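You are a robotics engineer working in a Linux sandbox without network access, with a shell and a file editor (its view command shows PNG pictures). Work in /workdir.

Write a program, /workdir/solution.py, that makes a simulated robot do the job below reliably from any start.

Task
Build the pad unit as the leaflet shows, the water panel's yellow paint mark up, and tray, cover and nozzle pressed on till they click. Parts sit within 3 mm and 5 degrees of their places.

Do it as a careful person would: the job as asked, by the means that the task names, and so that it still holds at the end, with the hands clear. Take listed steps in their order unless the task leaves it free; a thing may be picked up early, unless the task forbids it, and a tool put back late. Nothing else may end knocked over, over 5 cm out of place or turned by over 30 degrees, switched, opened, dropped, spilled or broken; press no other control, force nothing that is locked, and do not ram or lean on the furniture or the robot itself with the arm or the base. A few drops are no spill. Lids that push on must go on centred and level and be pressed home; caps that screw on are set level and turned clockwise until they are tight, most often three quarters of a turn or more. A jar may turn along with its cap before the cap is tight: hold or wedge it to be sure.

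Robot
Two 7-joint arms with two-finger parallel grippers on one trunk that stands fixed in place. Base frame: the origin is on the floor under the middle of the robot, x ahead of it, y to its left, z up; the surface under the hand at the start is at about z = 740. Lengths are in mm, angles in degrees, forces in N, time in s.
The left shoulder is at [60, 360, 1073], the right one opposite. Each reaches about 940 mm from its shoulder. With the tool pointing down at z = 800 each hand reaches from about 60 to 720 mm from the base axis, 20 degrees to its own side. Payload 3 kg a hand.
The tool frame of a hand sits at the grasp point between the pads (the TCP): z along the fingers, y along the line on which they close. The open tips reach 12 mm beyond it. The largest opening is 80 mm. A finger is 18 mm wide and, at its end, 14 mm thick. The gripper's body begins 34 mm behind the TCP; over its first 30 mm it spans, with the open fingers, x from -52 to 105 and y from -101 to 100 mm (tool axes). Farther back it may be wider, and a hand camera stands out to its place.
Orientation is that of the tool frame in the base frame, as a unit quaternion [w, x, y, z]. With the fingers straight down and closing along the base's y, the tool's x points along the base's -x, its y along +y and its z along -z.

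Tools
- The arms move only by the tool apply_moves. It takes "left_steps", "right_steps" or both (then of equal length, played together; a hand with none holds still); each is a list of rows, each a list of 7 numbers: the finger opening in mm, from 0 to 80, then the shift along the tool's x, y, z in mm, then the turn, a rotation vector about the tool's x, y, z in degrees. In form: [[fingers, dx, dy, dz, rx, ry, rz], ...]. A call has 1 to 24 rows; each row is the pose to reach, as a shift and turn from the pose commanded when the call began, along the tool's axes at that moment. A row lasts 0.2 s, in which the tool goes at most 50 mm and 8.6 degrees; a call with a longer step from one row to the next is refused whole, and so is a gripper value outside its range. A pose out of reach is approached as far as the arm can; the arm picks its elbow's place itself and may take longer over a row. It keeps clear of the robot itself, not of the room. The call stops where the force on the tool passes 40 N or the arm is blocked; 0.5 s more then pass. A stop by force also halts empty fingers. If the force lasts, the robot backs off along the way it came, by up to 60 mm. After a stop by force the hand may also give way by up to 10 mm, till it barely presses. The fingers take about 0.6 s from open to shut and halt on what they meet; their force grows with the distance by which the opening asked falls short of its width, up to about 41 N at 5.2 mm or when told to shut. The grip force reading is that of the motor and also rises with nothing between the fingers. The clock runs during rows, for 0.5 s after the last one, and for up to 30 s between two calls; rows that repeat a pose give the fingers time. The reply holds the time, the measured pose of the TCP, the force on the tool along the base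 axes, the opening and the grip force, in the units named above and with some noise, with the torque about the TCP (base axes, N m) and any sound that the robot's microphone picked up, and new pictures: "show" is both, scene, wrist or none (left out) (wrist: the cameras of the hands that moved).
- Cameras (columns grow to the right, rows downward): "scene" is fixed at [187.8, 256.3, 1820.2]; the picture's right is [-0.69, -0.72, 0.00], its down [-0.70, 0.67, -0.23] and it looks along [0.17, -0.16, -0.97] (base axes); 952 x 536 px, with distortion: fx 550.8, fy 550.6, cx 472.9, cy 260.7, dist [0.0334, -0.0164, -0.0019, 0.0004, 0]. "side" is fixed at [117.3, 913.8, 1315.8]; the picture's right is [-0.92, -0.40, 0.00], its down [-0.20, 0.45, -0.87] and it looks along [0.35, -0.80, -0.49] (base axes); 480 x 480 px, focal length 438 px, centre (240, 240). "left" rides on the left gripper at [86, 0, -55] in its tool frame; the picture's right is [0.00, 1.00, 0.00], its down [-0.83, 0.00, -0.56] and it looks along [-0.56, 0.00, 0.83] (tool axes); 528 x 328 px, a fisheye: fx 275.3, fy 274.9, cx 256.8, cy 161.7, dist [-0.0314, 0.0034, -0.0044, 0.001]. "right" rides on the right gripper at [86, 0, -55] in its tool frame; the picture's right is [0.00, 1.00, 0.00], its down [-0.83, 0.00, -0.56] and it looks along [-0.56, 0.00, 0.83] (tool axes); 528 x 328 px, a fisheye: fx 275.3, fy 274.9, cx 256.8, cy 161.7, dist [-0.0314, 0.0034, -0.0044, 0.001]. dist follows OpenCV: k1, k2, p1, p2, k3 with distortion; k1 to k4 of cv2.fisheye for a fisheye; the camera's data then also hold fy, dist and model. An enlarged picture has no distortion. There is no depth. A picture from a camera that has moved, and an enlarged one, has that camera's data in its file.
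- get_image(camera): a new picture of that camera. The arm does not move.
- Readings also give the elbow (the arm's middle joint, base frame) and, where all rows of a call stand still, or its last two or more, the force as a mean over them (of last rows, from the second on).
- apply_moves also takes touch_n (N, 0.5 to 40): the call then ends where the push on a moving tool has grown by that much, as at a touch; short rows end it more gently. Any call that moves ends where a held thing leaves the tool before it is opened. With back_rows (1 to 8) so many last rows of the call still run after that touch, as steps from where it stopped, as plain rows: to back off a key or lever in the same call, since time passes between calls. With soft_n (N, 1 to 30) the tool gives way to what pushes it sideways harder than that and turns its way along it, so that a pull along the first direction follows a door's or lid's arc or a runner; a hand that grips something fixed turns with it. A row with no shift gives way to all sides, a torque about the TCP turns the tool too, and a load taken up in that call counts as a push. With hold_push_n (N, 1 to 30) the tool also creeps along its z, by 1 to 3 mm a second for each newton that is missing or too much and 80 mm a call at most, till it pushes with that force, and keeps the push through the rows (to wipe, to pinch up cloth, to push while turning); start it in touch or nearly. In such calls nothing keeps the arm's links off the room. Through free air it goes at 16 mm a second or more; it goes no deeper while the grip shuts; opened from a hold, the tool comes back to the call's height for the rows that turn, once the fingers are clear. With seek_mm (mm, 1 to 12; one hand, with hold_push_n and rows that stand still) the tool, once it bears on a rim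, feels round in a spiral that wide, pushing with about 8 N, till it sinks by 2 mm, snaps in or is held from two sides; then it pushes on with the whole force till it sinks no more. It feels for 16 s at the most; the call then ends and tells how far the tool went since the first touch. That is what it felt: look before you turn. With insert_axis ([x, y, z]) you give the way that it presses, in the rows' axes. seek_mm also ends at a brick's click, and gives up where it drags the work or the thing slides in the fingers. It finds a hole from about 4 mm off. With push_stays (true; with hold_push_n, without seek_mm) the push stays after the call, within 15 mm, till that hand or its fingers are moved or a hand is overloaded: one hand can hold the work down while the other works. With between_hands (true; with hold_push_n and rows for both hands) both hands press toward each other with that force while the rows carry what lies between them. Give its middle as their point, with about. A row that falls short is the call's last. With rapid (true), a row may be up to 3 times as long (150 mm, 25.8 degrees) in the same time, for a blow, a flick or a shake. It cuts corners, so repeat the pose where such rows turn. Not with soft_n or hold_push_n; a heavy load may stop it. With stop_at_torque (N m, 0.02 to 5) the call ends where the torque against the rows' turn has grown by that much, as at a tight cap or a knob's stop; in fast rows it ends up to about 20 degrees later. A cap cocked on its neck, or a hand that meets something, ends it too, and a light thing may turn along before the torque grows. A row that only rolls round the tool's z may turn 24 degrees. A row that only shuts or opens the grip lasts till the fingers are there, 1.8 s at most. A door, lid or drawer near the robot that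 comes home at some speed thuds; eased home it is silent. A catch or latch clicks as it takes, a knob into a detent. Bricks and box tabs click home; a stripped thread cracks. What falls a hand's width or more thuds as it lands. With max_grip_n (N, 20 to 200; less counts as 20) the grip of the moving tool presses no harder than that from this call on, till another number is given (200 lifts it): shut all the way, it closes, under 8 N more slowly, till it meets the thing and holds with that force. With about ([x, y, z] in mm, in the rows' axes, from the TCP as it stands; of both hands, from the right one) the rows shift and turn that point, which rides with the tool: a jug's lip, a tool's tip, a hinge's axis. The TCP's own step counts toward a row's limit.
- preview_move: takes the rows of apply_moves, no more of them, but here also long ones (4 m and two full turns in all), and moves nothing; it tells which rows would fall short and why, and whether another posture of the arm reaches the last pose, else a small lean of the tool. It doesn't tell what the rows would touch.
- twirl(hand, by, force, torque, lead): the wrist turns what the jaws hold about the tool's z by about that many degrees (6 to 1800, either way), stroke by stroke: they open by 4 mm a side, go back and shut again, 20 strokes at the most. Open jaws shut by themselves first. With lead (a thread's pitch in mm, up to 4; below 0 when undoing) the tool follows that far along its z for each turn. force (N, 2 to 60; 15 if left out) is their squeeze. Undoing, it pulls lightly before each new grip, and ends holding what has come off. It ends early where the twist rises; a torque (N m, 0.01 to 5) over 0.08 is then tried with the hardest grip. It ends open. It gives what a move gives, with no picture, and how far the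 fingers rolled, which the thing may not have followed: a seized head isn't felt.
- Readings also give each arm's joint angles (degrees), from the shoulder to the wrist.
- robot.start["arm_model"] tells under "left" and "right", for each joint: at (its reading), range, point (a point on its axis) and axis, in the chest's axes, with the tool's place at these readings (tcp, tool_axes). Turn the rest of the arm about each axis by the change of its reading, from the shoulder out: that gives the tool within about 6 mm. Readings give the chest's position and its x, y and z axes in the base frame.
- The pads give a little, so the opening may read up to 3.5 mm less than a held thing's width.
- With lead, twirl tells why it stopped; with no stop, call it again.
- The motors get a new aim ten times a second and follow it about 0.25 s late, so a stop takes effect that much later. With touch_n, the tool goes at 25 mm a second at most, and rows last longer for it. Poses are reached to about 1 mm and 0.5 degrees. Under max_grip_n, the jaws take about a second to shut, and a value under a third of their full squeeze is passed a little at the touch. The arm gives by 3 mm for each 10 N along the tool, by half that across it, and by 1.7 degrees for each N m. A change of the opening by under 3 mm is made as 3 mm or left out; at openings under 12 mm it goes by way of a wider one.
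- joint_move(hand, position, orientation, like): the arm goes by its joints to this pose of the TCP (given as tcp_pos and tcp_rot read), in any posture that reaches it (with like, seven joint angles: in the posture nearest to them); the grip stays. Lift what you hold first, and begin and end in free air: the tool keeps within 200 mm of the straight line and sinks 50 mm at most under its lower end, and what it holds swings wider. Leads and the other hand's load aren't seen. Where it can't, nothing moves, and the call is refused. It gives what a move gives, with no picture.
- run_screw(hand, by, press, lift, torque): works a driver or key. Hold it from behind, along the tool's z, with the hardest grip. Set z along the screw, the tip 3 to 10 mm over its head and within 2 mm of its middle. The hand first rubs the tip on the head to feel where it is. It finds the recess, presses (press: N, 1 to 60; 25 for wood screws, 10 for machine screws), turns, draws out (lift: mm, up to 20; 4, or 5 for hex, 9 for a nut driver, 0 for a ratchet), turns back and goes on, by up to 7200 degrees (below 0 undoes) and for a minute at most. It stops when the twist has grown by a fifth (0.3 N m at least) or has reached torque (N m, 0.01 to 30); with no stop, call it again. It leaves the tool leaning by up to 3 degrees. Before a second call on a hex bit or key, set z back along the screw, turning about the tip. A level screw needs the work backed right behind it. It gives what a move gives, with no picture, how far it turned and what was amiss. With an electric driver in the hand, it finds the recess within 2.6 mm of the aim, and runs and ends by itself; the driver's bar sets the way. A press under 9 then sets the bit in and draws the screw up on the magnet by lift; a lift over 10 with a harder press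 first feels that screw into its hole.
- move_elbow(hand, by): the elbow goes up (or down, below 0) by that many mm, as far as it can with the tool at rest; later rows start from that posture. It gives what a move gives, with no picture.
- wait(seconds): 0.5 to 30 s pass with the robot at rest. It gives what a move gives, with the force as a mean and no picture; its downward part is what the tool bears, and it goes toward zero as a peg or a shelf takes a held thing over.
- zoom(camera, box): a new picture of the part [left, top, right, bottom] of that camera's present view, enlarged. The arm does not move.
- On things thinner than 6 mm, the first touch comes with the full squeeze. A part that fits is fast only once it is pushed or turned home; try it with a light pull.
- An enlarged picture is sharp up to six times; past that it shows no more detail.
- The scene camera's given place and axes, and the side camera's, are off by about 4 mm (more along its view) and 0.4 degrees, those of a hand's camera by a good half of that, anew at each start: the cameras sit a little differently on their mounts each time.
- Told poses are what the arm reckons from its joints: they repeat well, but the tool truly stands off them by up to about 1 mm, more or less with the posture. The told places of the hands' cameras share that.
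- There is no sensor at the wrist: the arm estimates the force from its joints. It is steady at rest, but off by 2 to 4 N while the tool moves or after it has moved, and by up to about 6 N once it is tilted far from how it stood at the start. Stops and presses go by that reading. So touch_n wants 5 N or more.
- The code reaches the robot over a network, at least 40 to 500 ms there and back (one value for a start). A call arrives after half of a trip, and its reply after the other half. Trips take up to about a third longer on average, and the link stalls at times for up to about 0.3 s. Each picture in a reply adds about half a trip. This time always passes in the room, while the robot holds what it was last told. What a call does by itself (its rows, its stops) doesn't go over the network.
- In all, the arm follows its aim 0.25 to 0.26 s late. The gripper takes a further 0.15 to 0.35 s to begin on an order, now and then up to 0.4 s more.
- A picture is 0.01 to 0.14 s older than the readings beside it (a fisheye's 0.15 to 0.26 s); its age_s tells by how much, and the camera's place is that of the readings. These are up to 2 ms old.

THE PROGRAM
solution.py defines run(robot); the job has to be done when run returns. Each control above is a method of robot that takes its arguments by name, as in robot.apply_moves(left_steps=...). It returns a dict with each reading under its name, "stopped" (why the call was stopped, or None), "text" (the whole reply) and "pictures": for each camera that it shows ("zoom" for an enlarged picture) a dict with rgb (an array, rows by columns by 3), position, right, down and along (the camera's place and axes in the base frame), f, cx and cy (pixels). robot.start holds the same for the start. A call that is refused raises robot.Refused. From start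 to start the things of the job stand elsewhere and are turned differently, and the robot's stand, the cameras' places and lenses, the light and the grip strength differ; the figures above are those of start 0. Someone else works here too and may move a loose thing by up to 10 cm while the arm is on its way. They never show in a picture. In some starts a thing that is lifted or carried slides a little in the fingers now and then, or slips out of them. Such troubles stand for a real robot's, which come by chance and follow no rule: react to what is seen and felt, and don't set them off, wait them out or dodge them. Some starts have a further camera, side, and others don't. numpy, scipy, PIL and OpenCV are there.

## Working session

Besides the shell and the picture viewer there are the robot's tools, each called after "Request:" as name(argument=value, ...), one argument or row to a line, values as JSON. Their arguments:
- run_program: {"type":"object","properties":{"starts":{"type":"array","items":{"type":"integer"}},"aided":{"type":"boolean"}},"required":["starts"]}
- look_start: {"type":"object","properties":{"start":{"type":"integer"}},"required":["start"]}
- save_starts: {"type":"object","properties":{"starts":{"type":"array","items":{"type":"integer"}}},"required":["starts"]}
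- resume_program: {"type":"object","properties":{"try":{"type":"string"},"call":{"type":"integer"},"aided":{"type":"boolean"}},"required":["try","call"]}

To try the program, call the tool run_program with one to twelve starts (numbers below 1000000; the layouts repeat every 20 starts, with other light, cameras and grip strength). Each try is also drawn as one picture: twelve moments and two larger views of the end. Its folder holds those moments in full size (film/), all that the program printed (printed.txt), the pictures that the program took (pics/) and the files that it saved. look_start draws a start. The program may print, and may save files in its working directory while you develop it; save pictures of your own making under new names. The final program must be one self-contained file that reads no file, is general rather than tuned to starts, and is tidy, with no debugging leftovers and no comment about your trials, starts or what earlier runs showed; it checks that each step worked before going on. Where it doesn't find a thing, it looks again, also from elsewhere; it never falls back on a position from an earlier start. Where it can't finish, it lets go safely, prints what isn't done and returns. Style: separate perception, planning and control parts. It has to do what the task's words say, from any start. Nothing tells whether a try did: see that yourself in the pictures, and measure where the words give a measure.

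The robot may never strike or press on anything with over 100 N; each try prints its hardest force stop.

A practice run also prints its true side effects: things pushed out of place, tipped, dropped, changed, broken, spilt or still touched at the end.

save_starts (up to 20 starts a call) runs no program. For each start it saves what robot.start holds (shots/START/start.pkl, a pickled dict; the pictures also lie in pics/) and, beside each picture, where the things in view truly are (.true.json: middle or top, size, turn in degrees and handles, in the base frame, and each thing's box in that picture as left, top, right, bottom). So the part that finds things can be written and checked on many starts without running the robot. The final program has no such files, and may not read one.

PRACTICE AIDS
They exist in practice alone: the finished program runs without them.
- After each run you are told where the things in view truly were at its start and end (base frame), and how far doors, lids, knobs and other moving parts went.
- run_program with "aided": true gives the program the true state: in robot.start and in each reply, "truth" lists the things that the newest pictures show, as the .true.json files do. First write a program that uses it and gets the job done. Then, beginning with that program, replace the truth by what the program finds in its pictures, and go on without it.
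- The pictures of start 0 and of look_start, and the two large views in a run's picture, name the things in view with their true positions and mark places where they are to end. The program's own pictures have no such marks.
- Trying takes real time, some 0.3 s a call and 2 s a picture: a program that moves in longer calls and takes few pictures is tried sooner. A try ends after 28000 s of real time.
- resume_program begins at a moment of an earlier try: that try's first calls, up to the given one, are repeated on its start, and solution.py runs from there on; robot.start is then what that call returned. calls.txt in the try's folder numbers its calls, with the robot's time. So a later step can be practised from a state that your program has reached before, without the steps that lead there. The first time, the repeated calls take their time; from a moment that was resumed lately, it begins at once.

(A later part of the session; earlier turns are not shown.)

```bash
cd /workdir; wc -l src/*.py; df -h . | tail -1; cat build.sh; cat src/00_head.py src/70_job.py
```

```text
    32 src/00_head.py
   158 src/10_geometry.py
   106 src/25_robot.py
    68 src/28_outline.py
   100 src/29_shapes.py
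   161 src/30_kit.py
   159 src/38_world.py
   269 src/42_fit.py
   100 src/44_search.py
   198 src/46_eyes.py
   248 src/50_planning.py
   183 src/60_control.py
   328 src/70_job.py
  2110 total
/dev/vda        252G  3.3G   78G   5% /
#!/bin/bash
# build.sh stub|dev|final
cd /workdir
case $1 in
 stub) cat src/[0-3]* dev/stub_eyes.py src/50* src/60* src/70* dev/devtail.py > solution.py;;
 dev) cat src/*.py dev/devtail.py > solution.py;;
 final) cat src/*.py | grep -v '#D$' > solution.py;;
esac
python -m py_compile solution.py && wc -l solution.py
"""Builds the pad unit in the leaflet's order: strainer, frame, water panel, tray, cover, nozzle.

The file holds, in this order: geometry, the models of the kit and the robot, perception,
planning, control, and the steps of the job.
"""

import heapq
import itertools
from dataclasses import dataclass, field, replace

import cv2
import numpy as np
from scipy import ndimage
from scipy.spatial.transform import Rotation


class Trouble(Exception):
    """Something did not go as it should; the step is begun afresh."""


class Slip(Trouble):
    """A part has slipped out of the fingers."""

    def __init__(self, part):
        super().__init__(f"the {part.name} slipped out of the fingers")
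        self.part = part


class Refusal(Trouble):
    """A move cannot be made, and nothing has been touched."""


# ==================================================================================================
# The job
# ==================================================================================================

ATTEMPTS = 8          # at each part
HAND_OVER = 112.0     # how far above its seat the panel changes hands
AWKWARD = 11.0        # the cost of a plan from which on the part is first moved to a better place
TOUCH, PRESS = 8.0, 30.0
CAMERAS = (*SIDES, "scene")


class Job:
    def __init__(self, robot):
        self.world = World()
        self.link = Link(robot, self.world)
        self.hands = [Hand(self.link, self.world, name) for name in SIDES]
        self.planner = Planner(self.world, self.hands)
        self.eyes = Eyes(self.link, self.world, self.hands)
        self.plan = None         # by which the part in hand was picked up
        self.failures = 0        # at putting it in

    @property
    def holder(self):
        return next((hand for hand in self.hands if hand.load), None)

    # ---- Moving about ----

    def travel(self, hand, tool, near=None):
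        """Takes the hand through free air to a tool pose, in a posture near the given one."""
        q, margin = self.planner.postures(hand.arm, tool[None]) if near is None else hand.arm.solve(tool[None], near)
        if margin[0] < 0:
            raise Trouble(f"the {hand.name} hand cannot reach there")
        if apart(hand.pose, tool)[0] > 4 or np.abs(hand.joints - q[0]).max() > 30:
            hand.follow(self.planner.route(hand, q[0]))

    def travel_to_any(self, hand, postures):
        """Takes the hand to the first of these postures that it can get to. Tells whether it did."""
        for q in postures[:4]:
            try:
                hand.follow(self.planner.route(hand, q))
                return True
            except Refusal as refusal:
                log('refusal', refusal)  #D
                continue
        return False

    def withdraw(self, hand):
        target = self.planner.way_out(hand)
        if target is not None:
            hand.line(target)

    def park(self, hand):
        self.travel(hand, shift(400, 540 * hand.side, 1200) @ DOWN)
        hand.set_fingers(80)

    def park_both(self):
        """Parks the hands, the one that is farther over on its own side first."""
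        for hand in sorted(self.hands, key=lambda hand: -hand.side * hand.pose[1, 3]):
            self.park(hand)

    # ---- Finding the parts ----

    def get_ready(self):
        for hand in self.hands:
            hand.line(shift(z=max(0, 1150 - hand.aim[2, 3])) @ hand.aim, 0.5)
        self.park_both()
        for hand in self.hands:
            self.eyes.calibrate(hand)
        if not self.eyes.find_base("scene"):
            raise Trouble("the base was not found")
        self.eyes.survey("scene", ORDER)
        self.eyes.register()

    def search(self, wanted):
        """Looks for all loose parts with the scene camera, and for those not known with the hands' cameras."""
        self.park_both()
        loose = [part for part in ORDER if part not in self.world.mounted]
        self.eyes.survey("scene", loose)
        for x, y in ((-60, -200), (-60, 200), (60, -300), (60, 300), (-100, 0), (120, 0)):
            missing = [part for part in loose if part not in self.world]
            if not missing:
                return
            spot = apply(self.world.board, (x, y, 0))
            hand = self.hands[int(spot[1] < 0)]
            self.park(self.planner.other(hand))
            views = self.planner.viewpoints(hand, spot, (330, 400, 480), (65, 85), lambda view: view[2, 2] * 20)
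            if self.travel_to_any(hand, views):
                self.eyes.survey(hand.name, missing)
        if wanted not in self.world:
            raise Trouble(f"the {wanted.name} was not found")

    # ---- Picking up and putting down ----

    def stays_put(self, hand, part, tolerance):
        """Looks at a part that the hand is about to grasp. Tells whether it is where it was."""
        before = self.world[part]
        if self.eyes.survey(hand.name, [part]):
            self.world.forget(part)
            raise Trouble(f"the {part.name} is no longer where it was")
        if len(self.planner.equal_turns(part)) > 8:
            self.world.local[part] = inv(self.world[BASE]) @ pose(self.world[part][:3, 3], before[:3, :3])
        corners = part.solids.corners
        moved = np.linalg.norm(apply(self.world[part], corners) - apply(before, corners), axis=1).max()
        log('moved by %.1f' % moved)  #D
        return moved < tolerance

    def approach(self, hand, tool, opening):
        hand.set_fingers(opening)
        hand.line(tool @ shift(z=-45))
        if hand.feel([tool], TOUCH):
            raise Trouble("the fingers met something on the way to a part")

    def pick(self, part, plan):
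        """Picks a part up from the board. Gives up, and tells so, if it has been moved meanwhile."""
        hand, grasp = plan.hand, plan.grasp
        stance, opening = grasp.stance(True)
        self.park(self.planner.other(hand))
        hand.set_fingers(80)
        self.travel(hand, self.world[part] @ stance @ shift(z=-BACK_OFF), plan.pick)
        if not self.stays_put(hand, part, 8):
            return False
        self.approach(hand, self.world[part] @ stance, opening)
        if not self.stays_put(hand, part, 4):
            self.withdraw(hand)
            return False
        hand.line(self.world[part] @ stance)
        self.plan, self.failures = replace(plan, source=self.world[part]), 0
        hand.grip(part, grasp)
        self.world.place(part, inv(grasp.tool), spread(0, 0), hand.tool)
        self.world.loosen([part], spread((1, 0.5, 1), (0.7, 1, 0.7)), hand.pose)
        hand.line(shift(z=10) @ hand.aim)
        hand.line(hand.aim @ shift(z=10 - BACK_OFF))
        self.eyes.inspect([hand.name], part, SLIP, hand.pose, in_unit=False)
        return True

    def let_go(self, hand):
        hand.release()
        hand.line(hand.aim @ shift(z=-BACK_OFF))

    def put_down(self, hand, place, near=None):
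        part = hand.load
        self.travel(hand, shift(z=60) @ place @ inv(hand.held), near)
        self.eyes.inspect([hand.name], part, SLIP, hand.pose, in_unit=False)
        hand.line(shift(z=12) @ place @ inv(hand.held))
        hand.feel([shift(z=-20) @ hand.aim], 6, 2)
        self.let_go(hand)
        self.world.suppose(part, place, flat(2, 2) + REST_ERROR)

    def take(self, part):
        """Picks a part up in a grasp that serves to mount it, after moving it to a better place if need be."""
        moves = 0
        for _ in range(6):
            stop = HAND_OVER if part.second_grasps else 0
            seats = [shift(z=stop) @ self.world.seat(part) @ turn(Z, angle) for angle in part.turns]
            lift = part.depth - stop + HOVER
            plan, aside = self.planner.transfer(part, part.grasps, seats, lift), None
            dev_plan('plan', part, plan)  #D
            if part.spare_grasps and (not plan or (plan.cost > AWKWARD and not moves)):
                places = self.planner.free_places(part, seats, lift)
                aside = places and self.planner.transfer(part, part.spare_grasps, places, 60)
                dev_plan('aside', part, aside)  #D
            if aside and (not plan or aside.cost < plan.cost - 1):
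                if self.pick(part, aside):
                    self.put_down(aside.hand, aside.target, aside.place)
                    self.stays_put(aside.hand, part, 0)
                    moves += 1
            elif not plan:
                raise Trouble(f"there is no room to grasp the {part.name}")
            elif self.pick(part, plan):
                return
        raise Trouble(f"the {part.name} could not be picked up")

    # ---- Mounting ----

    def holding(self, hand, height, deviation=pose()):
        """The tool's pose that holds the load at this height over its seat."""
        seat = nearest_turn(hand.load, self.world.seat(hand.load), self.plan.target)
        return shift(z=height) @ seat @ deviation @ inv(hand.held)

    def post_watch(self, hand):
        """Takes the other hand to where its camera best shows how the load stands to the unit."""
        part, helper = hand.load, self.planner.other(hand)
        down = shift(z=-min(self.world.feet_offsets(part)[:, 2].mean(), 200))
        swept = hand.solids().at(down) + hand.solids().at(shift(*-BACK_OFF * hand.pose[:3, 2]) @ down)
        mouth = apply(self.world.seat(part), (0, 0, part.depth + part.foot[2]))
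        doubt = self.eyes.judge_of_views(hand, helper)
        helper.set_fingers(80)
        views = self.planner.viewpoints(helper, mouth, np.array([150, 210, 290]) + 0.7 * part.foot[1], (8, 28, 48, 65),
                                        lambda view: 12 * doubt(view), swept)
        self.travel_to_any(helper, views)

    def watch(self, hand):
        """Looks at how the load stands to the unit."""
        if not self.eyes.inspect(CAMERAS, hand.load, SLIP, hand.pose):
            raise Trouble(f"the {hand.load.name} cannot be seen in the {hand.name} hand")
        dev_state(self, hand.load)  #D

    def line_up(self, hand, height):
        """Lowers the load to this height over its seat, and sees to it that it is in line there."""
        for _ in range(3):
            now = max(self.world.feet_offsets(hand.load)[:, 2].mean(), height)
            if hand.feel([self.holding(hand, now), self.holding(hand, height)], TOUCH):
                raise Trouble(f"the {hand.load.name} met something on its way down")
            self.watch(hand)
            if np.less(apart(hand.aim, self.holding(hand, height)), (2, 1)).all():
                return
        raise Trouble(f"the {hand.load.name} could not be lined up")

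    def thread(self, hand):
        """Enters a load that is held by one end, and sees to it that both ends have gone in."""
        part = hand.load
        path = [self.holding(hand, part.depth, step) for step in threading(part, hand.grasp)]
        if hand.feel(path, TOUCH):
            raise Trouble(f"the {part.name} met something as it went in")
        self.watch(hand)
        if self.world.feet_offsets(part)[:, 2].max() > part.depth - 7:
            raise Trouble(f"an end of the {part.name} has not gone in")

    def hand_over(self, hand):
        """Lets the other hand take the load, which stands in the unit, by its upper edge."""
        part, helper = hand.load, self.planner.other(hand)
        self.line_up(hand, HAND_OVER)
        plan = self.planner.reach(part, part.second_grasps, [helper], True, HAND_OVER)
        dev_plan('second', part, plan)  #D
        if not plan:
            raise Trouble(f"the {part.name} cannot be handed over")
        self.travel(helper, self.world[part] @ plan.grasp.tool @ shift(z=-BACK_OFF), plan.pick)
        self.watch(hand)
        self.approach(helper, self.world[part] @ plan.grasp.tool, plan.grasp.opening)
        helper.grip(part, plan.grasp)
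        self.let_go(hand)
        self.world.loosen([part], spread(1, 0.5), helper.pose)

    def lower(self, hand):
        """Lowers the load onto its seat, and presses it home if it is to click."""
        part = hand.load
        hand.clicked = False
        now = self.world.feet_offsets(part)[:, 2].mean()
        touched = hand.feel([self.holding(hand, now)] * 2 + [self.holding(hand, -7)], TOUCH, 2)
        height = self.world.feet_offsets(part)[:, 2].mean()
        log('down', touched, np.round(self.world.feet_offsets(part).mean(0), 1), hand.clicked, hand._reading('wrist_force'))  #D
        if not hand.clicked and height > min(7, part.depth - 3):
            raise Trouble(f"the {part.name} stuck {height:.0f} mm above its seat")
        if part.clicks and not hand.clicked:
            hand.feel([shift(z=-25) @ hand.aim], PRESS, 1.1)
            log('press', np.round(self.world.feet_offsets(part).mean(0), 1), hand.clicked, hand._reading('wrist_force'))  #D
        if not hand.clicked:
            self.watch(hand)
            if self.world.feet_offsets(part)[:, 2].max() > min(7, part.depth - 3):
                raise Trouble(f"the {part.name} has not gone down to its seat")

    def insert(self):
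        """Takes the part in hand into the unit and lets go of it there."""
        hand = self.holder
        part = hand.load
        if not hand.grasp.second:
            self.travel(hand, self.holding(hand, part.depth + HOVER), self.plan.place)
            self.eyes.inspect([hand.name], part, SLIP, hand.pose)
            self.post_watch(hand)
            self.watch(hand)
            self.line_up(hand, part.depth + 5)
            if abs(hand.grasp.tool[1, 3]) > 100:
                self.thread(hand)
            elif part.depth > 30:
                self.line_up(hand, part.depth - 15)
            if part.second_grasps:
                self.hand_over(hand)
                hand = self.holder
        if hand.grasp.second:
            self.post_watch(hand)
            self.watch(hand)
            self.line_up(hand, 15)
        self.lower(hand)
        self.let_go(hand)
        return hand.clicked

    def mount(self, part):
        if not self.holder:
            self.search(part)
            self.take(part)
        clicked = self.insert()
        seen = self.eyes.inspect(CAMERAS, part, spread(2, 1), self.world[part])
        dev_state(self, part, 'FINAL', seen, clicked)  #D
        if part.clicks and not clicked:
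            raise Trouble(f"the {part.name} did not click")
        self.world.note_mounted(part)

    # ---- Getting over trouble ----

    def recover(self, trouble):
        """Gets the hands clear."""
        for hand in self.hands:
            part = hand.load
            offsets = self.world.feet_offsets(part) if part else None
            if part and np.abs(offsets[:, :2]).max() < 60:
                height = 25 if hand.grasp.second else part.depth + HOVER
                hand.line(shift(z=max(0, height - offsets[:, 2].min())) @ hand.aim, 0.15)
            else:
                if not part and hand.opening == 0:
                    hand.set_fingers(hand.grasp.opening)
                self.withdraw(hand)
        if isinstance(trouble, Slip):
            self.park_both()
            self.world.forget(trouble.part)

    def persist(self, step, *arguments):
        """Does a step, and after any trouble gets the hands clear and does it again."""
        trouble = None
        for _ in range(ATTEMPTS):
            try:
                if trouble:
                    self.recover(trouble)
                return step(*arguments)
            except Trouble as new_trouble:
                trouble = new_trouble
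                print(f"Trouble: {trouble}.")
                log('TROUBLE', trouble)  #D
        raise trouble

    def run(self):
        self.persist(self.get_ready)
        for part in ORDER:
            self.persist(self.mount, part)
        self.park_both()


def run(robot):
    Job(robot).run()
```

```bash
cd /workdir; cat src/60_control.py src/50_planning.py
```

```text
# ==================================================================================================
# Control
# ==================================================================================================

MAX_ROWS = 24
JOINT_LEG = 50.0
SIDES = {"left": 1, "right": -1}
ARM_ERROR = spread(0.7, 0.06)


class Link:
    """Makes the calls to the robot, keeps its latest readings and tells the world of them."""

    def __init__(self, robot, world):
        self.robot, self.world = robot, world
        self.readings, self.postures = {}, {}
        self.at_rest = True
        self._take_in(robot.start)

    def call(self, name, **arguments):
        try:
            reply = getattr(self.robot, name)(**arguments)
        except self.robot.Refused as refusal:
            raise Refusal(f"{name} was refused: {refusal}") from refusal
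        self.at_rest = name in ("wait", "zoom")
        self._take_in(reply)
        dev_call(self, name, arguments, reply)  #D
        return reply

    def _take_in(self, reply):
        self.readings.update(reply)
        for side in SIDES:
            w, x, y, z = self.readings[f"{side}_tcp_rot"]
            told = pose(self.readings[f"{side}_tcp_pos"], Rotation.from_quat([x, y, z, w]).as_matrix())
            self.world.local[f"{side} as told"] = told
            posture = np.array(self.readings[f"{side}_joint angles"])
            if side in self.postures:
                self.world.fade(f"{side} tool", np.exp(-np.abs(posture - self.postures[side]).max() / 70), pose(), ARM_ERROR)
            else:
                self.world.place(f"{side} tool", pose(), ARM_ERROR, f"{side} as told")
            self.postures[side] = posture


class Hand:
    """Moves one arm and its gripper, and keeps track of what it holds."""

    def __init__(self, link, world, name):
        self.link, self.world, self.name = link, world, name
        self.side, self.tool = SIDES[name], f"{name} tool"
        self.arm = Arm(link.readings, name)
        self.command, self.opening = self.told, min(self.width, 80.0)
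        self.load = self.grasp = self.grip_width = None
        self.clicked = False

    def _reading(self, name):
        return np.array(self.link.readings[f"{self.name}_{name}"], float)

    @property
    def told(self):
        return self.world[f"{self.name} as told"]

    @property
    def pose(self):
        return self.world[self.tool]

    @property
    def aim(self):
        """Where the tool has been sent; friction in the joints keeps it a little off that."""
        return self.command @ self.world.local[self.tool]

    @property
    def held(self):
        """The load's pose in the tool's axes."""
        return self.world.local[self.load]

    @property
    def joints(self):
        return self._reading("joint angles")

    @property
    def width(self):
        return float(self._reading("width"))

    def tool_solids(self):
        """The gripper and its load, in the tool's axes."""
        solids = gripper_solids(self.width)
        return solids + self.load.solids.at(self.held) if self.load else solids

    def solids(self):
        """The gripper and the arm, where they are now."""
        balls = [pose(middle) for middle in self.arm.balls(self.joints[None])[0]]
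        return gripper_solids(self.width).at(self.pose) + Solids(balls, np.outer(self.arm.RADII, [0.9] * 3))

    def _move(self, name, commands, **arguments):
        """Makes a call that goes through these commanded poses. Tells whether a touch ended it."""
        reply = self.link.call(name, **arguments)
        stopped = reply["stopped"] or ""
        self.clicked |= any(line.startswith("heard") and ("snap" in line or "click" in line)
                            for line in reply["text"].splitlines())
        if stopped:
            passed = [between(a, b, share) for a, b in zip([self.command, *commands], commands)
                      for share in np.linspace(0, 1, 9)]
            commands = [min(passed, key=lambda T: apart(T, self.told)[0])]
        self.command = commands[-1] if np.less(apart(commands[-1], self.told), (3, 1.5)).all() else self.told
        if self.command is not commands[-1]: log('aim reset', self.name, name, np.round(twist(inv(commands[-1]) @ self.told), 1))  #D
        if self.load and ("left the tool" in stopped or self.width < self.grip_width - 5):
            lost, self.load = self.load, None
            self.world.carry(lost, BASE)
            raise Slip(lost)
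        if stopped and "as much as was asked" not in stopped:
            raise Trouble(f"the {self.name} hand was stopped: {stopped}")
        return bool(stopped)

    def _rows(self, openings, commands, **options):
        rows = [[float(opening), *map(float, twist(inv(self.command) @ T))] for opening, T in zip(openings, commands)]
        return self._move("apply_moves", commands, **{f"{self.name}_steps": rows}, **options)

    def play(self, poses, **options):
        """Goes through these poses, one to a row. Tells whether a touch ended the move."""
        commands = np.array(poses) @ inv(self.world.local[self.tool])
        for first in range(0, len(commands), MAX_ROWS):
            chunk = list(commands[first:first + MAX_ROWS])
            if self._rows([self.opening] * len(chunk), chunk, **options):
                return True
            distance, angle = apart(self.told, chunk[-1])
            if distance > 15 or angle > 6:
                raise Trouble(f"the {self.name} hand fell {distance:.0f} mm and {angle:.0f} degrees short")
        return False

    def follow(self, route):
        """Goes by the joints from posture to posture, in legs short enough to stay on the way."""
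        t0 = DEV['t']  #D
        for a, b in zip(route, route[1:]):
            for q in np.linspace(a, b, int(np.abs(a - b).max() / JOINT_LEG) + 2)[1:]:
                tool = self.arm.forward(q[None])[0][0]
                x, y, z, w = Rotation.from_matrix(tool[:3, :3]).as_quat().tolist()
                self._move("joint_move", [tool], hand=self.name, position=tool[:3, 3].tolist(),
                           orientation=[w, x, y, z], like=q.tolist())
                if np.abs(np.diff(self.arm.balls(np.array([q, self.joints])), axis=0)).max() > 30:
                    raise Trouble(f"the {self.name} arm did not get where it was sent")
        log('follow', self.name, len(route), '%.1fs' % (DEV['t'] - t0), np.abs(route[0] - route[-1]).max().round(), 'want', np.round(route[-1]).astype(int), 'off', np.abs(self.joints - route[-1]).max().round(1))  #D

    def line(self, target, pace=0.3):
        """Goes straight to a pose, gathering and losing speed gently; pace 1 is the fastest."""
        distance, angle = apart(self.aim, target)
        count = int(np.ceil(max(distance / 45, angle / 7.5) / pace)) + 3
        speed = np.minimum(np.minimum(np.arange(1, count + 1), np.arange(count, 0, -1)), 4)
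        self.play([between(self.aim, target, share) for share in np.cumsum(speed) / speed.sum()])

    def feel(self, targets, force, step=4.0):
        """Goes straight from target to target until it is pushed back. Tells whether it was."""
        poses = []
        for a, b in zip([self.aim, *targets], targets):
            distance, angle = apart(a, b)
            count = max(int(np.ceil(max(distance, 4 * angle) / step)), 1)
            poses += [between(a, b, n / count) for n in range(1, count + 1)]
        return self.play(poses, touch_n=force)

    def set_fingers(self, opening):
        if opening == 0 or abs(opening - self.width) > 1.5:
            self.opening = opening
            self._rows([opening] * 3, [self.command] * 3)

    def grip(self, part, grasp):
        """Closes on a part, gently at first, and checks by the width that it is between the pads."""
        openings = [*np.arange(self.width - 4, max(grasp.width + 2, 12), -4.0), 0, 0, 0]
        self.opening = 0
        self._rows(openings, [self.command] * len(openings))
        log('grip', self.name, part.name, self.width, self._reading('grasp_force'), self._reading('wrist_force'))  #D
        if not (grasp.width - 4 if grasp.exact else 1) < self.width < grasp.width + 3:
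            width = self.width
            self.set_fingers(grasp.opening)
            raise Trouble(f"the fingers closed to {width:.0f} mm on the {part.name}")
        self.load, self.grasp, self.grip_width = part, grasp, self.width
        self.world.carry(part, self.tool)

    def release(self):
        if self.world.carrier[self.load] == self.tool:
            self.world.carry(self.load, BASE)
        self.load = None
        self.set_fingers(self.grasp.opening)


# ==================================================================================================
# Planning
# ==================================================================================================

LEAST_GAP = 2.0
ROOMY = 30.0          # a gap that counts as plenty
TRAVEL_GAP = 22.0     # the gap kept on the way
BACK_OFF = 80.0       # how far from a grasp the hand stops to look
HOVER = 35.0          # how far above the unit a part is lined up
SHORTLIST = 40        # how many candidates are worked out in full


@dataclass
class Plan:
    hand: object
    grasp: Grasp
    cost: float
    pick: np.ndarray             # the posture before the grasp
    source: np.ndarray = None    # where the part lay
    target: np.ndarray = None    # where the part is to go
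    place: np.ndarray = None     # the posture above that place


def cheapest(plans):
    return min((plan for plan in plans if np.isfinite(plan.cost)), key=lambda plan: plan.cost, default=None)


def threading(part, grasp):
    """Poses about the unit's mouth by which a part that is held at one end goes in: first the free end,
    drawn back from its wall, then, with that end against its wall, the held one. Each sways as it does."""
    end = np.sign(grasp.tool[1, 3])
    foot = shift(0, end * part.foot[1], part.foot[2])
    stations = np.array([(5, 5, 0), (3, 5, -4), (-10, 5, -4), (-11, 3, part.play[1]), (-14, -10, part.play[1]),
                         (-15, -15, 0)])     # the heights of the free and the held end, and how far out the free one is
    steps = []
    for first, last, count, sway in zip(stations, stations[1:], (4, 24, 5, 24, 4), (0, 3, 0, 1.8, 0)):
        for n in range(1, count + 1):
            free, held, outward = first + (last - first) * n / count
            tilt = turn(X, end * np.degrees((held - free) / (2 * part.foot[1])))
            steps.append(shift(sway * np.sin(np.pi * n / 4), -end * outward, held) @ foot @ tilt @ inv(foot))
    return steps


class Planner:
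    """Finds grasps, viewpoints and routes that keep the arms clear of everything."""

    def __init__(self, world, hands):
        self.world, self.hands = world, hands

    def obstacles(self, hand, without=(), other_arm=True):
        solids = ROBOT_STAND
        if BASE in self.world:
            solids += self.world.solids((*without, hand.load)) + KEEP_OUT.at(self.world.board)
        else:
            solids += box((250, 1200), 1200, (0, BOARD_TOP + 258))
        return solids + self.other(hand).solids() if other_arm else solids

    def other(self, hand):
        return next(other for other in self.hands if other is not hand)

    @staticmethod
    def link_clearance(arm, q, obstacles):
        """The least gap of the links from the elbow on, at each posture."""
        balls = arm.balls(q)[:, 3:].reshape(-1, 3)
        return (obstacles.distances(balls).min(0).reshape(len(q), -1) - arm.RADII[3:]).min(1)

    def clearance(self, arm, q, moving, obstacles):
        return np.minimum(obstacles.clearance(moving, arm.forward(q)[0], ROOMY), self.link_clearance(arm, q, obstacles))

    @staticmethod
    def postures(arm, tools):
        """The easiest posture for each tool pose, and its margin."""
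        seeds = [arm.middle + [0, 0, 0, 0, roll, 0, 0] for roll in (-60, 60)]
        q, margin = arm.solve(np.repeat(tools, 2, 0), np.tile(seeds, (len(tools), 1)), 30, easy=True)
        best = 2 * np.arange(len(tools)) + (arm.strain(q) + 25 / margin.clip(0.1, 35)).reshape(-1, 2).argmin(1)
        return q[best], margin[best]

    def strokes(self, arm, starts, ends, openings, obstacles):
        """The cost of each straight move of the tool, and the posture to begin it in."""
        starts, ends = np.array(starts), np.array(ends)
        stations = np.array([starts + (ends - starts) * share for share in (0, 0.5, 0.8, 1)])
        room, cost, first = np.full(len(ends), ROOMY), np.full(len(ends), np.inf), np.zeros((len(ends), 7))
        for T, opening in itertools.product(stations[::-1], np.unique(openings)):
            same = (openings == opening) & (room > LEAST_GAP)
            room[same] = np.minimum(room[same], obstacles.clearance(closing_solids(opening), T[same], ROOMY))

        def weigh(which, start):
            q, margin, gap = start, np.inf, room[which]
            for T in stations:
                q, reached = arm.solve(T[which], q, 5)
                margin, gap = np.minimum(margin, reached), np.minimum(gap, self.link_clearance(arm, q, obstacles))
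            total = 20 / gap.clip(0.1) + 25 / margin.clip(0.1, 35) + arm.strain(q) / 2
            better = (gap > LEAST_GAP) & (margin > 5) & (total < cost[which])
            cost[which[better]], first[which[better]] = total[better], start[better]
            return (margin > -90) & ((gap < room[which] - 3) | (margin < 20))

        free = np.flatnonzero(room > LEAST_GAP)
        if len(free):
            q = self.postures(arm, starts[free])[0]
            cramped = weigh(free, q)
            for angle in (-30, -15, 15, 30) if cramped.any() else ():
                weigh(free[cramped], arm.solve(starts[free[cramped]], arm.swivelled(q[cramped], angle))[0])
        return cost, first

    def grasp_costs(self, hand, grasps, places, obstacles, lift=None):
        """The cost and the first posture for each grasp (rows) at each of the part's places (columns).

        The hand comes along its fingers to take the part, or from `lift` mm above to leave it."""
        stances = [grasp.stance(lift is None) for grasp in grasps]
        ends = (np.array(places) @ np.array([tool for tool, _ in stances])[:, None]).reshape(-1, 4, 4)
        starts = ends @ shift(z=-BACK_OFF) if lift is None else shift(z=lift) @ ends
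        openings = np.repeat([opening for _, opening in stances], len(places))
        cost, q = self.strokes(hand.arm, starts, ends, openings, obstacles)
        return cost.reshape(len(grasps), -1), q.reshape(len(grasps), -1, 7)

    def equal_turns(self, part):
        """The turns that make no difference to the part as it stands."""
        upright = angle_between(self.world[part][:3, 2], Z) < 10
        return [turn(Z, angle) for angle in (part.turns if upright else (0,))]

    def transfer(self, part, grasps, targets, lift):
        """The best way to take the part from where it lies to one of the targets."""
        plans, here, turns = [], self.world[part], self.equal_turns(part)
        for hand in self.hands:
            obstacles = self.obstacles(hand, [part], other_arm=False)
            pick, before = self.grasp_costs(hand, grasps, [here @ same for same in turns], obstacles)
            pick += [[grasp.cost + max(0, -hand.side * grasp.tool[1, 3]) / 80] for grasp in grasps]
            best = np.transpose(np.unravel_index(pick.argsort(None)[:SHORTLIST], pick.shape))
            best = [(i, j) for i, j in best if np.isfinite(pick[i, j])]
            if best:
                turned = [replace(grasps[i], tool=turns[j] @ grasps[i].tool) for i, j in best]
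                place, above = self.grasp_costs(hand, turned, targets, obstacles, lift)
                for (i, j), grasp, costs, postures in zip(best, turned, place, above):
                    costs = pick[i, j] + costs + np.abs(postures - before[i, j]).max(1) / 150
                    k = costs.argmin()
                    plans.append(Plan(hand, grasp, costs[k], before[i, j], here, targets[k], postures[k]))
                    plans[-1].parts = (grasp.cost, pick[i, j] - grasp.cost, costs[k] - pick[i, j])  #D
        return cheapest(plans)

    def reach(self, part, grasps, hands, other_arm, sink=0.0):
        """The best way to put a hand to a part where it is, and then to go down with it by `sink` mm."""
        plans, place = [], self.world[part]
        for hand in hands:
            cost, q = self.grasp_costs(hand, grasps, [place], self.obstacles(hand, [part], other_arm))
            if sink:
                cost += self.grasp_costs(hand, grasps, [shift(z=-sink) @ place],
                                         self.obstacles(hand, [part], False), sink)[0]
            plans += [Plan(hand, grasp, cost[i, 0] + grasp.cost, q[i, 0]) for i, grasp in enumerate(grasps)]
        return cheapest(plans)

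    def free_places(self, part, targets, lift):
        """Places on the board with room about them, from which the part is easily mounted."""
        here = self.world[part]
        heading = np.degrees(np.arctan2(-here[0, 1], here[1, 1]))
        places = np.array([shift(*apply(self.world.board, (x, y, 0))) @ turn(Z, heading + angle) @ part.rests[0]
                           for x in range(-120, 121, 40) for y in range(-360, 361, 40) for angle in range(0, 360, 45)])
        rim = box((170, 400), 600, (0, 99)).mirrored(X) + box(400, (420, 600), (0, 99)).mirrored(Y)
        on_board = rim.at(self.world.board).clearance(part.solids, places, 20) > 10
        room = self.world.solids([part]).clearance(part.solids, places, 90) * on_board
        way = np.linalg.norm(places[:, :3, 3] - here[:3, 3], axis=1)
        places = [places[i] for i in np.argsort(way / 10 - room)[:2 * SHORTLIST] if room[i] > 15]
        if len(self.equal_turns(part)) > 8:
            return places
        cost = np.full(len(places), np.inf)
        for hand in self.hands if places else ():
            obstacles = self.obstacles(hand, [part], other_arm=False)
            mounting = self.grasp_costs(hand, part.grasps, targets, obstacles, lift)[0].min(1, keepdims=True)
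            mounting += [[grasp.cost] for grasp in part.grasps]
            cost = np.minimum(cost, (self.grasp_costs(hand, part.grasps, places, obstacles)[0] + mounting).min(0))
        return [place for place, own in zip(places, cost) if own < cost.min() + 2]

    def viewpoints(self, hand, target, distances, elevations, judge, keep_clear=Solids()):
        """Postures from which the hand's camera looks at the target, the best first.

        `judge` gives the cost of a view by the camera's pose."""
        ways = [direction(heading, elevation) for heading in range(0, 360, 20) for elevation in elevations]
        mounts = [turn(Z, roll) @ turn(X, -8) @ inv(CAMERA_MOUNT) for roll in (0, 90, 180, 270)]
        tools = np.array([pose(target + way * distance) @ axes(-way, Z) @ mount
                          for way in ways for distance in distances for mount in mounts])
        obstacles, moving = self.obstacles(hand) + keep_clear, hand.tool_solids()
        cost, q = np.full(len(tools), np.inf), np.zeros((len(tools), 7))
        free = np.flatnonzero(obstacles.clearance(moving, tools, ROOMY) > TRAVEL_GAP + 5)
        if len(free):
            q[free], margin = self.postures(hand.arm, tools[free])
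            good = (margin > 8) & (self.link_clearance(hand.arm, q[free], obstacles) > TRAVEL_GAP + 5)
            cost[free] = np.where(good, 25 / margin.clip(1, 35) + hand.arm.strain(q[free]), np.inf)
        easier = 4 * np.arange(len(cost) // 4) + cost.reshape(-1, 4).argmin(1)
        easier = easier[np.isfinite(cost[easier])]
        cost = cost[easier] + [judge(tool @ CAMERA_MOUNT) for tool in tools[easier]]
        log('views', hand.name, len(easier), [(np.round((tools[easier[i]] @ CAMERA_MOUNT)[:3, 3] - target).astype(int).tolist(), round(float(judge(tools[easier[i]] @ CAMERA_MOUNT)), 1), round(float(cost[i]), 1)) for i in cost.argsort()[:3]])  #D
        return q[easier[cost.argsort()]]

    def way_out(self, hand):
        """Where a short straight move takes the hand to be clear of things; None if it is clear."""
        obstacles, moving, here = self.obstacles(hand), hand.tool_solids(), hand.pose
        if obstacles.clearance(moving, [here], ROOMY)[0] > TRAVEL_GAP:
            return None
        back = -here[:3, 2]
        ways = unit([back, Z, back + Z, back - X, Z - X, back + hand.side * Y])
        tools = np.array([shift(*way * length) @ here for way in ways for length in np.linspace(5, BACK_OFF, 8)])
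        gaps = obstacles.clearance(moving, tools, ROOMY).reshape(len(ways), -1)
        reachable = hand.arm.solve(tools[7::8], hand.joints)[1] > 0
        merit = gaps.mean(1) + 10 * gaps.min(1).clip(max=LEAST_GAP) + 100 * reachable
        merit[0] += 8
        return tools[8 * merit.argmax() + 7]

    def route(self, hand, goal):
        """Postures from the present one to the goal, with free straight lines between them."""
        arm, obstacles, moving = hand.arm, self.obstacles(hand), hand.tool_solids()
        nodes = np.array([hand.joints, goal])
        ends = arm.forward(nodes)[0][:, :3, 3]
        at_ends = self.clearance(arm, nodes, moving, obstacles)

        def free(a, b):
            q = np.linspace(a, b, int(np.abs(a - b).max() / 2) + 3)
            away = np.linalg.norm(arm.forward(q)[0][:, None, :3, 3] - ends, axis=2)
            needed = np.minimum(TRAVEL_GAP, (at_ends - 1 - 0.2 * np.abs(at_ends) + 0.1 * away).min(1))
            return (self.clearance(arm, q, moving, obstacles) >= needed).all()

        if free(*nodes):
            return nodes
        offsets = [shift(x, y * hand.side, z) for x in (0, -90, -180) for y in (0, 140) for z in (0, 60, 140, 240, 340)]
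        seeds = np.linspace(*nodes, 5)
        detours = np.array([offset @ T for T in arm.forward(seeds)[0] for offset in offsets])
        q, margin = arm.solve(detours, np.repeat(seeds, len(offsets), 0), 20)
        nodes = np.r_[nodes, q[(margin > 5) & (self.clearance(arm, q, moving, obstacles) > TRAVEL_GAP)]]
        tips = arm.forward(nodes)[0][:, :3, 3]
        length = np.linalg.norm(tips[:, None] - tips, axis=2) + 2 * np.abs(nodes[:, None] - nodes).max(2) + 40
        queue, done = [(0.0, 0.0, [0])], set()
        for _ in range(2000):
            while queue and queue[0][2][-1] in done:
                heapq.heappop(queue)
            if not queue:
                break
            _, cost, path = heapq.heappop(queue)
            last = path[-1]
            if len(path) > 1 and not free(nodes[path[-2]], nodes[last]):
                continue
            if last == 1:
                return nodes[path]
            done.add(last)
            for n in set(range(len(nodes))) - done:
                so_far = cost + length[last, n]
                heapq.heappush(queue, (so_far + 1.5 * length[n, 1] * (n != 1), so_far, path + [n]))
        log('route', at_ends, len(nodes), len(done), np.round(nodes[:2]))  #D
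        raise Refusal(f"no free way for the {hand.name} hand")
```

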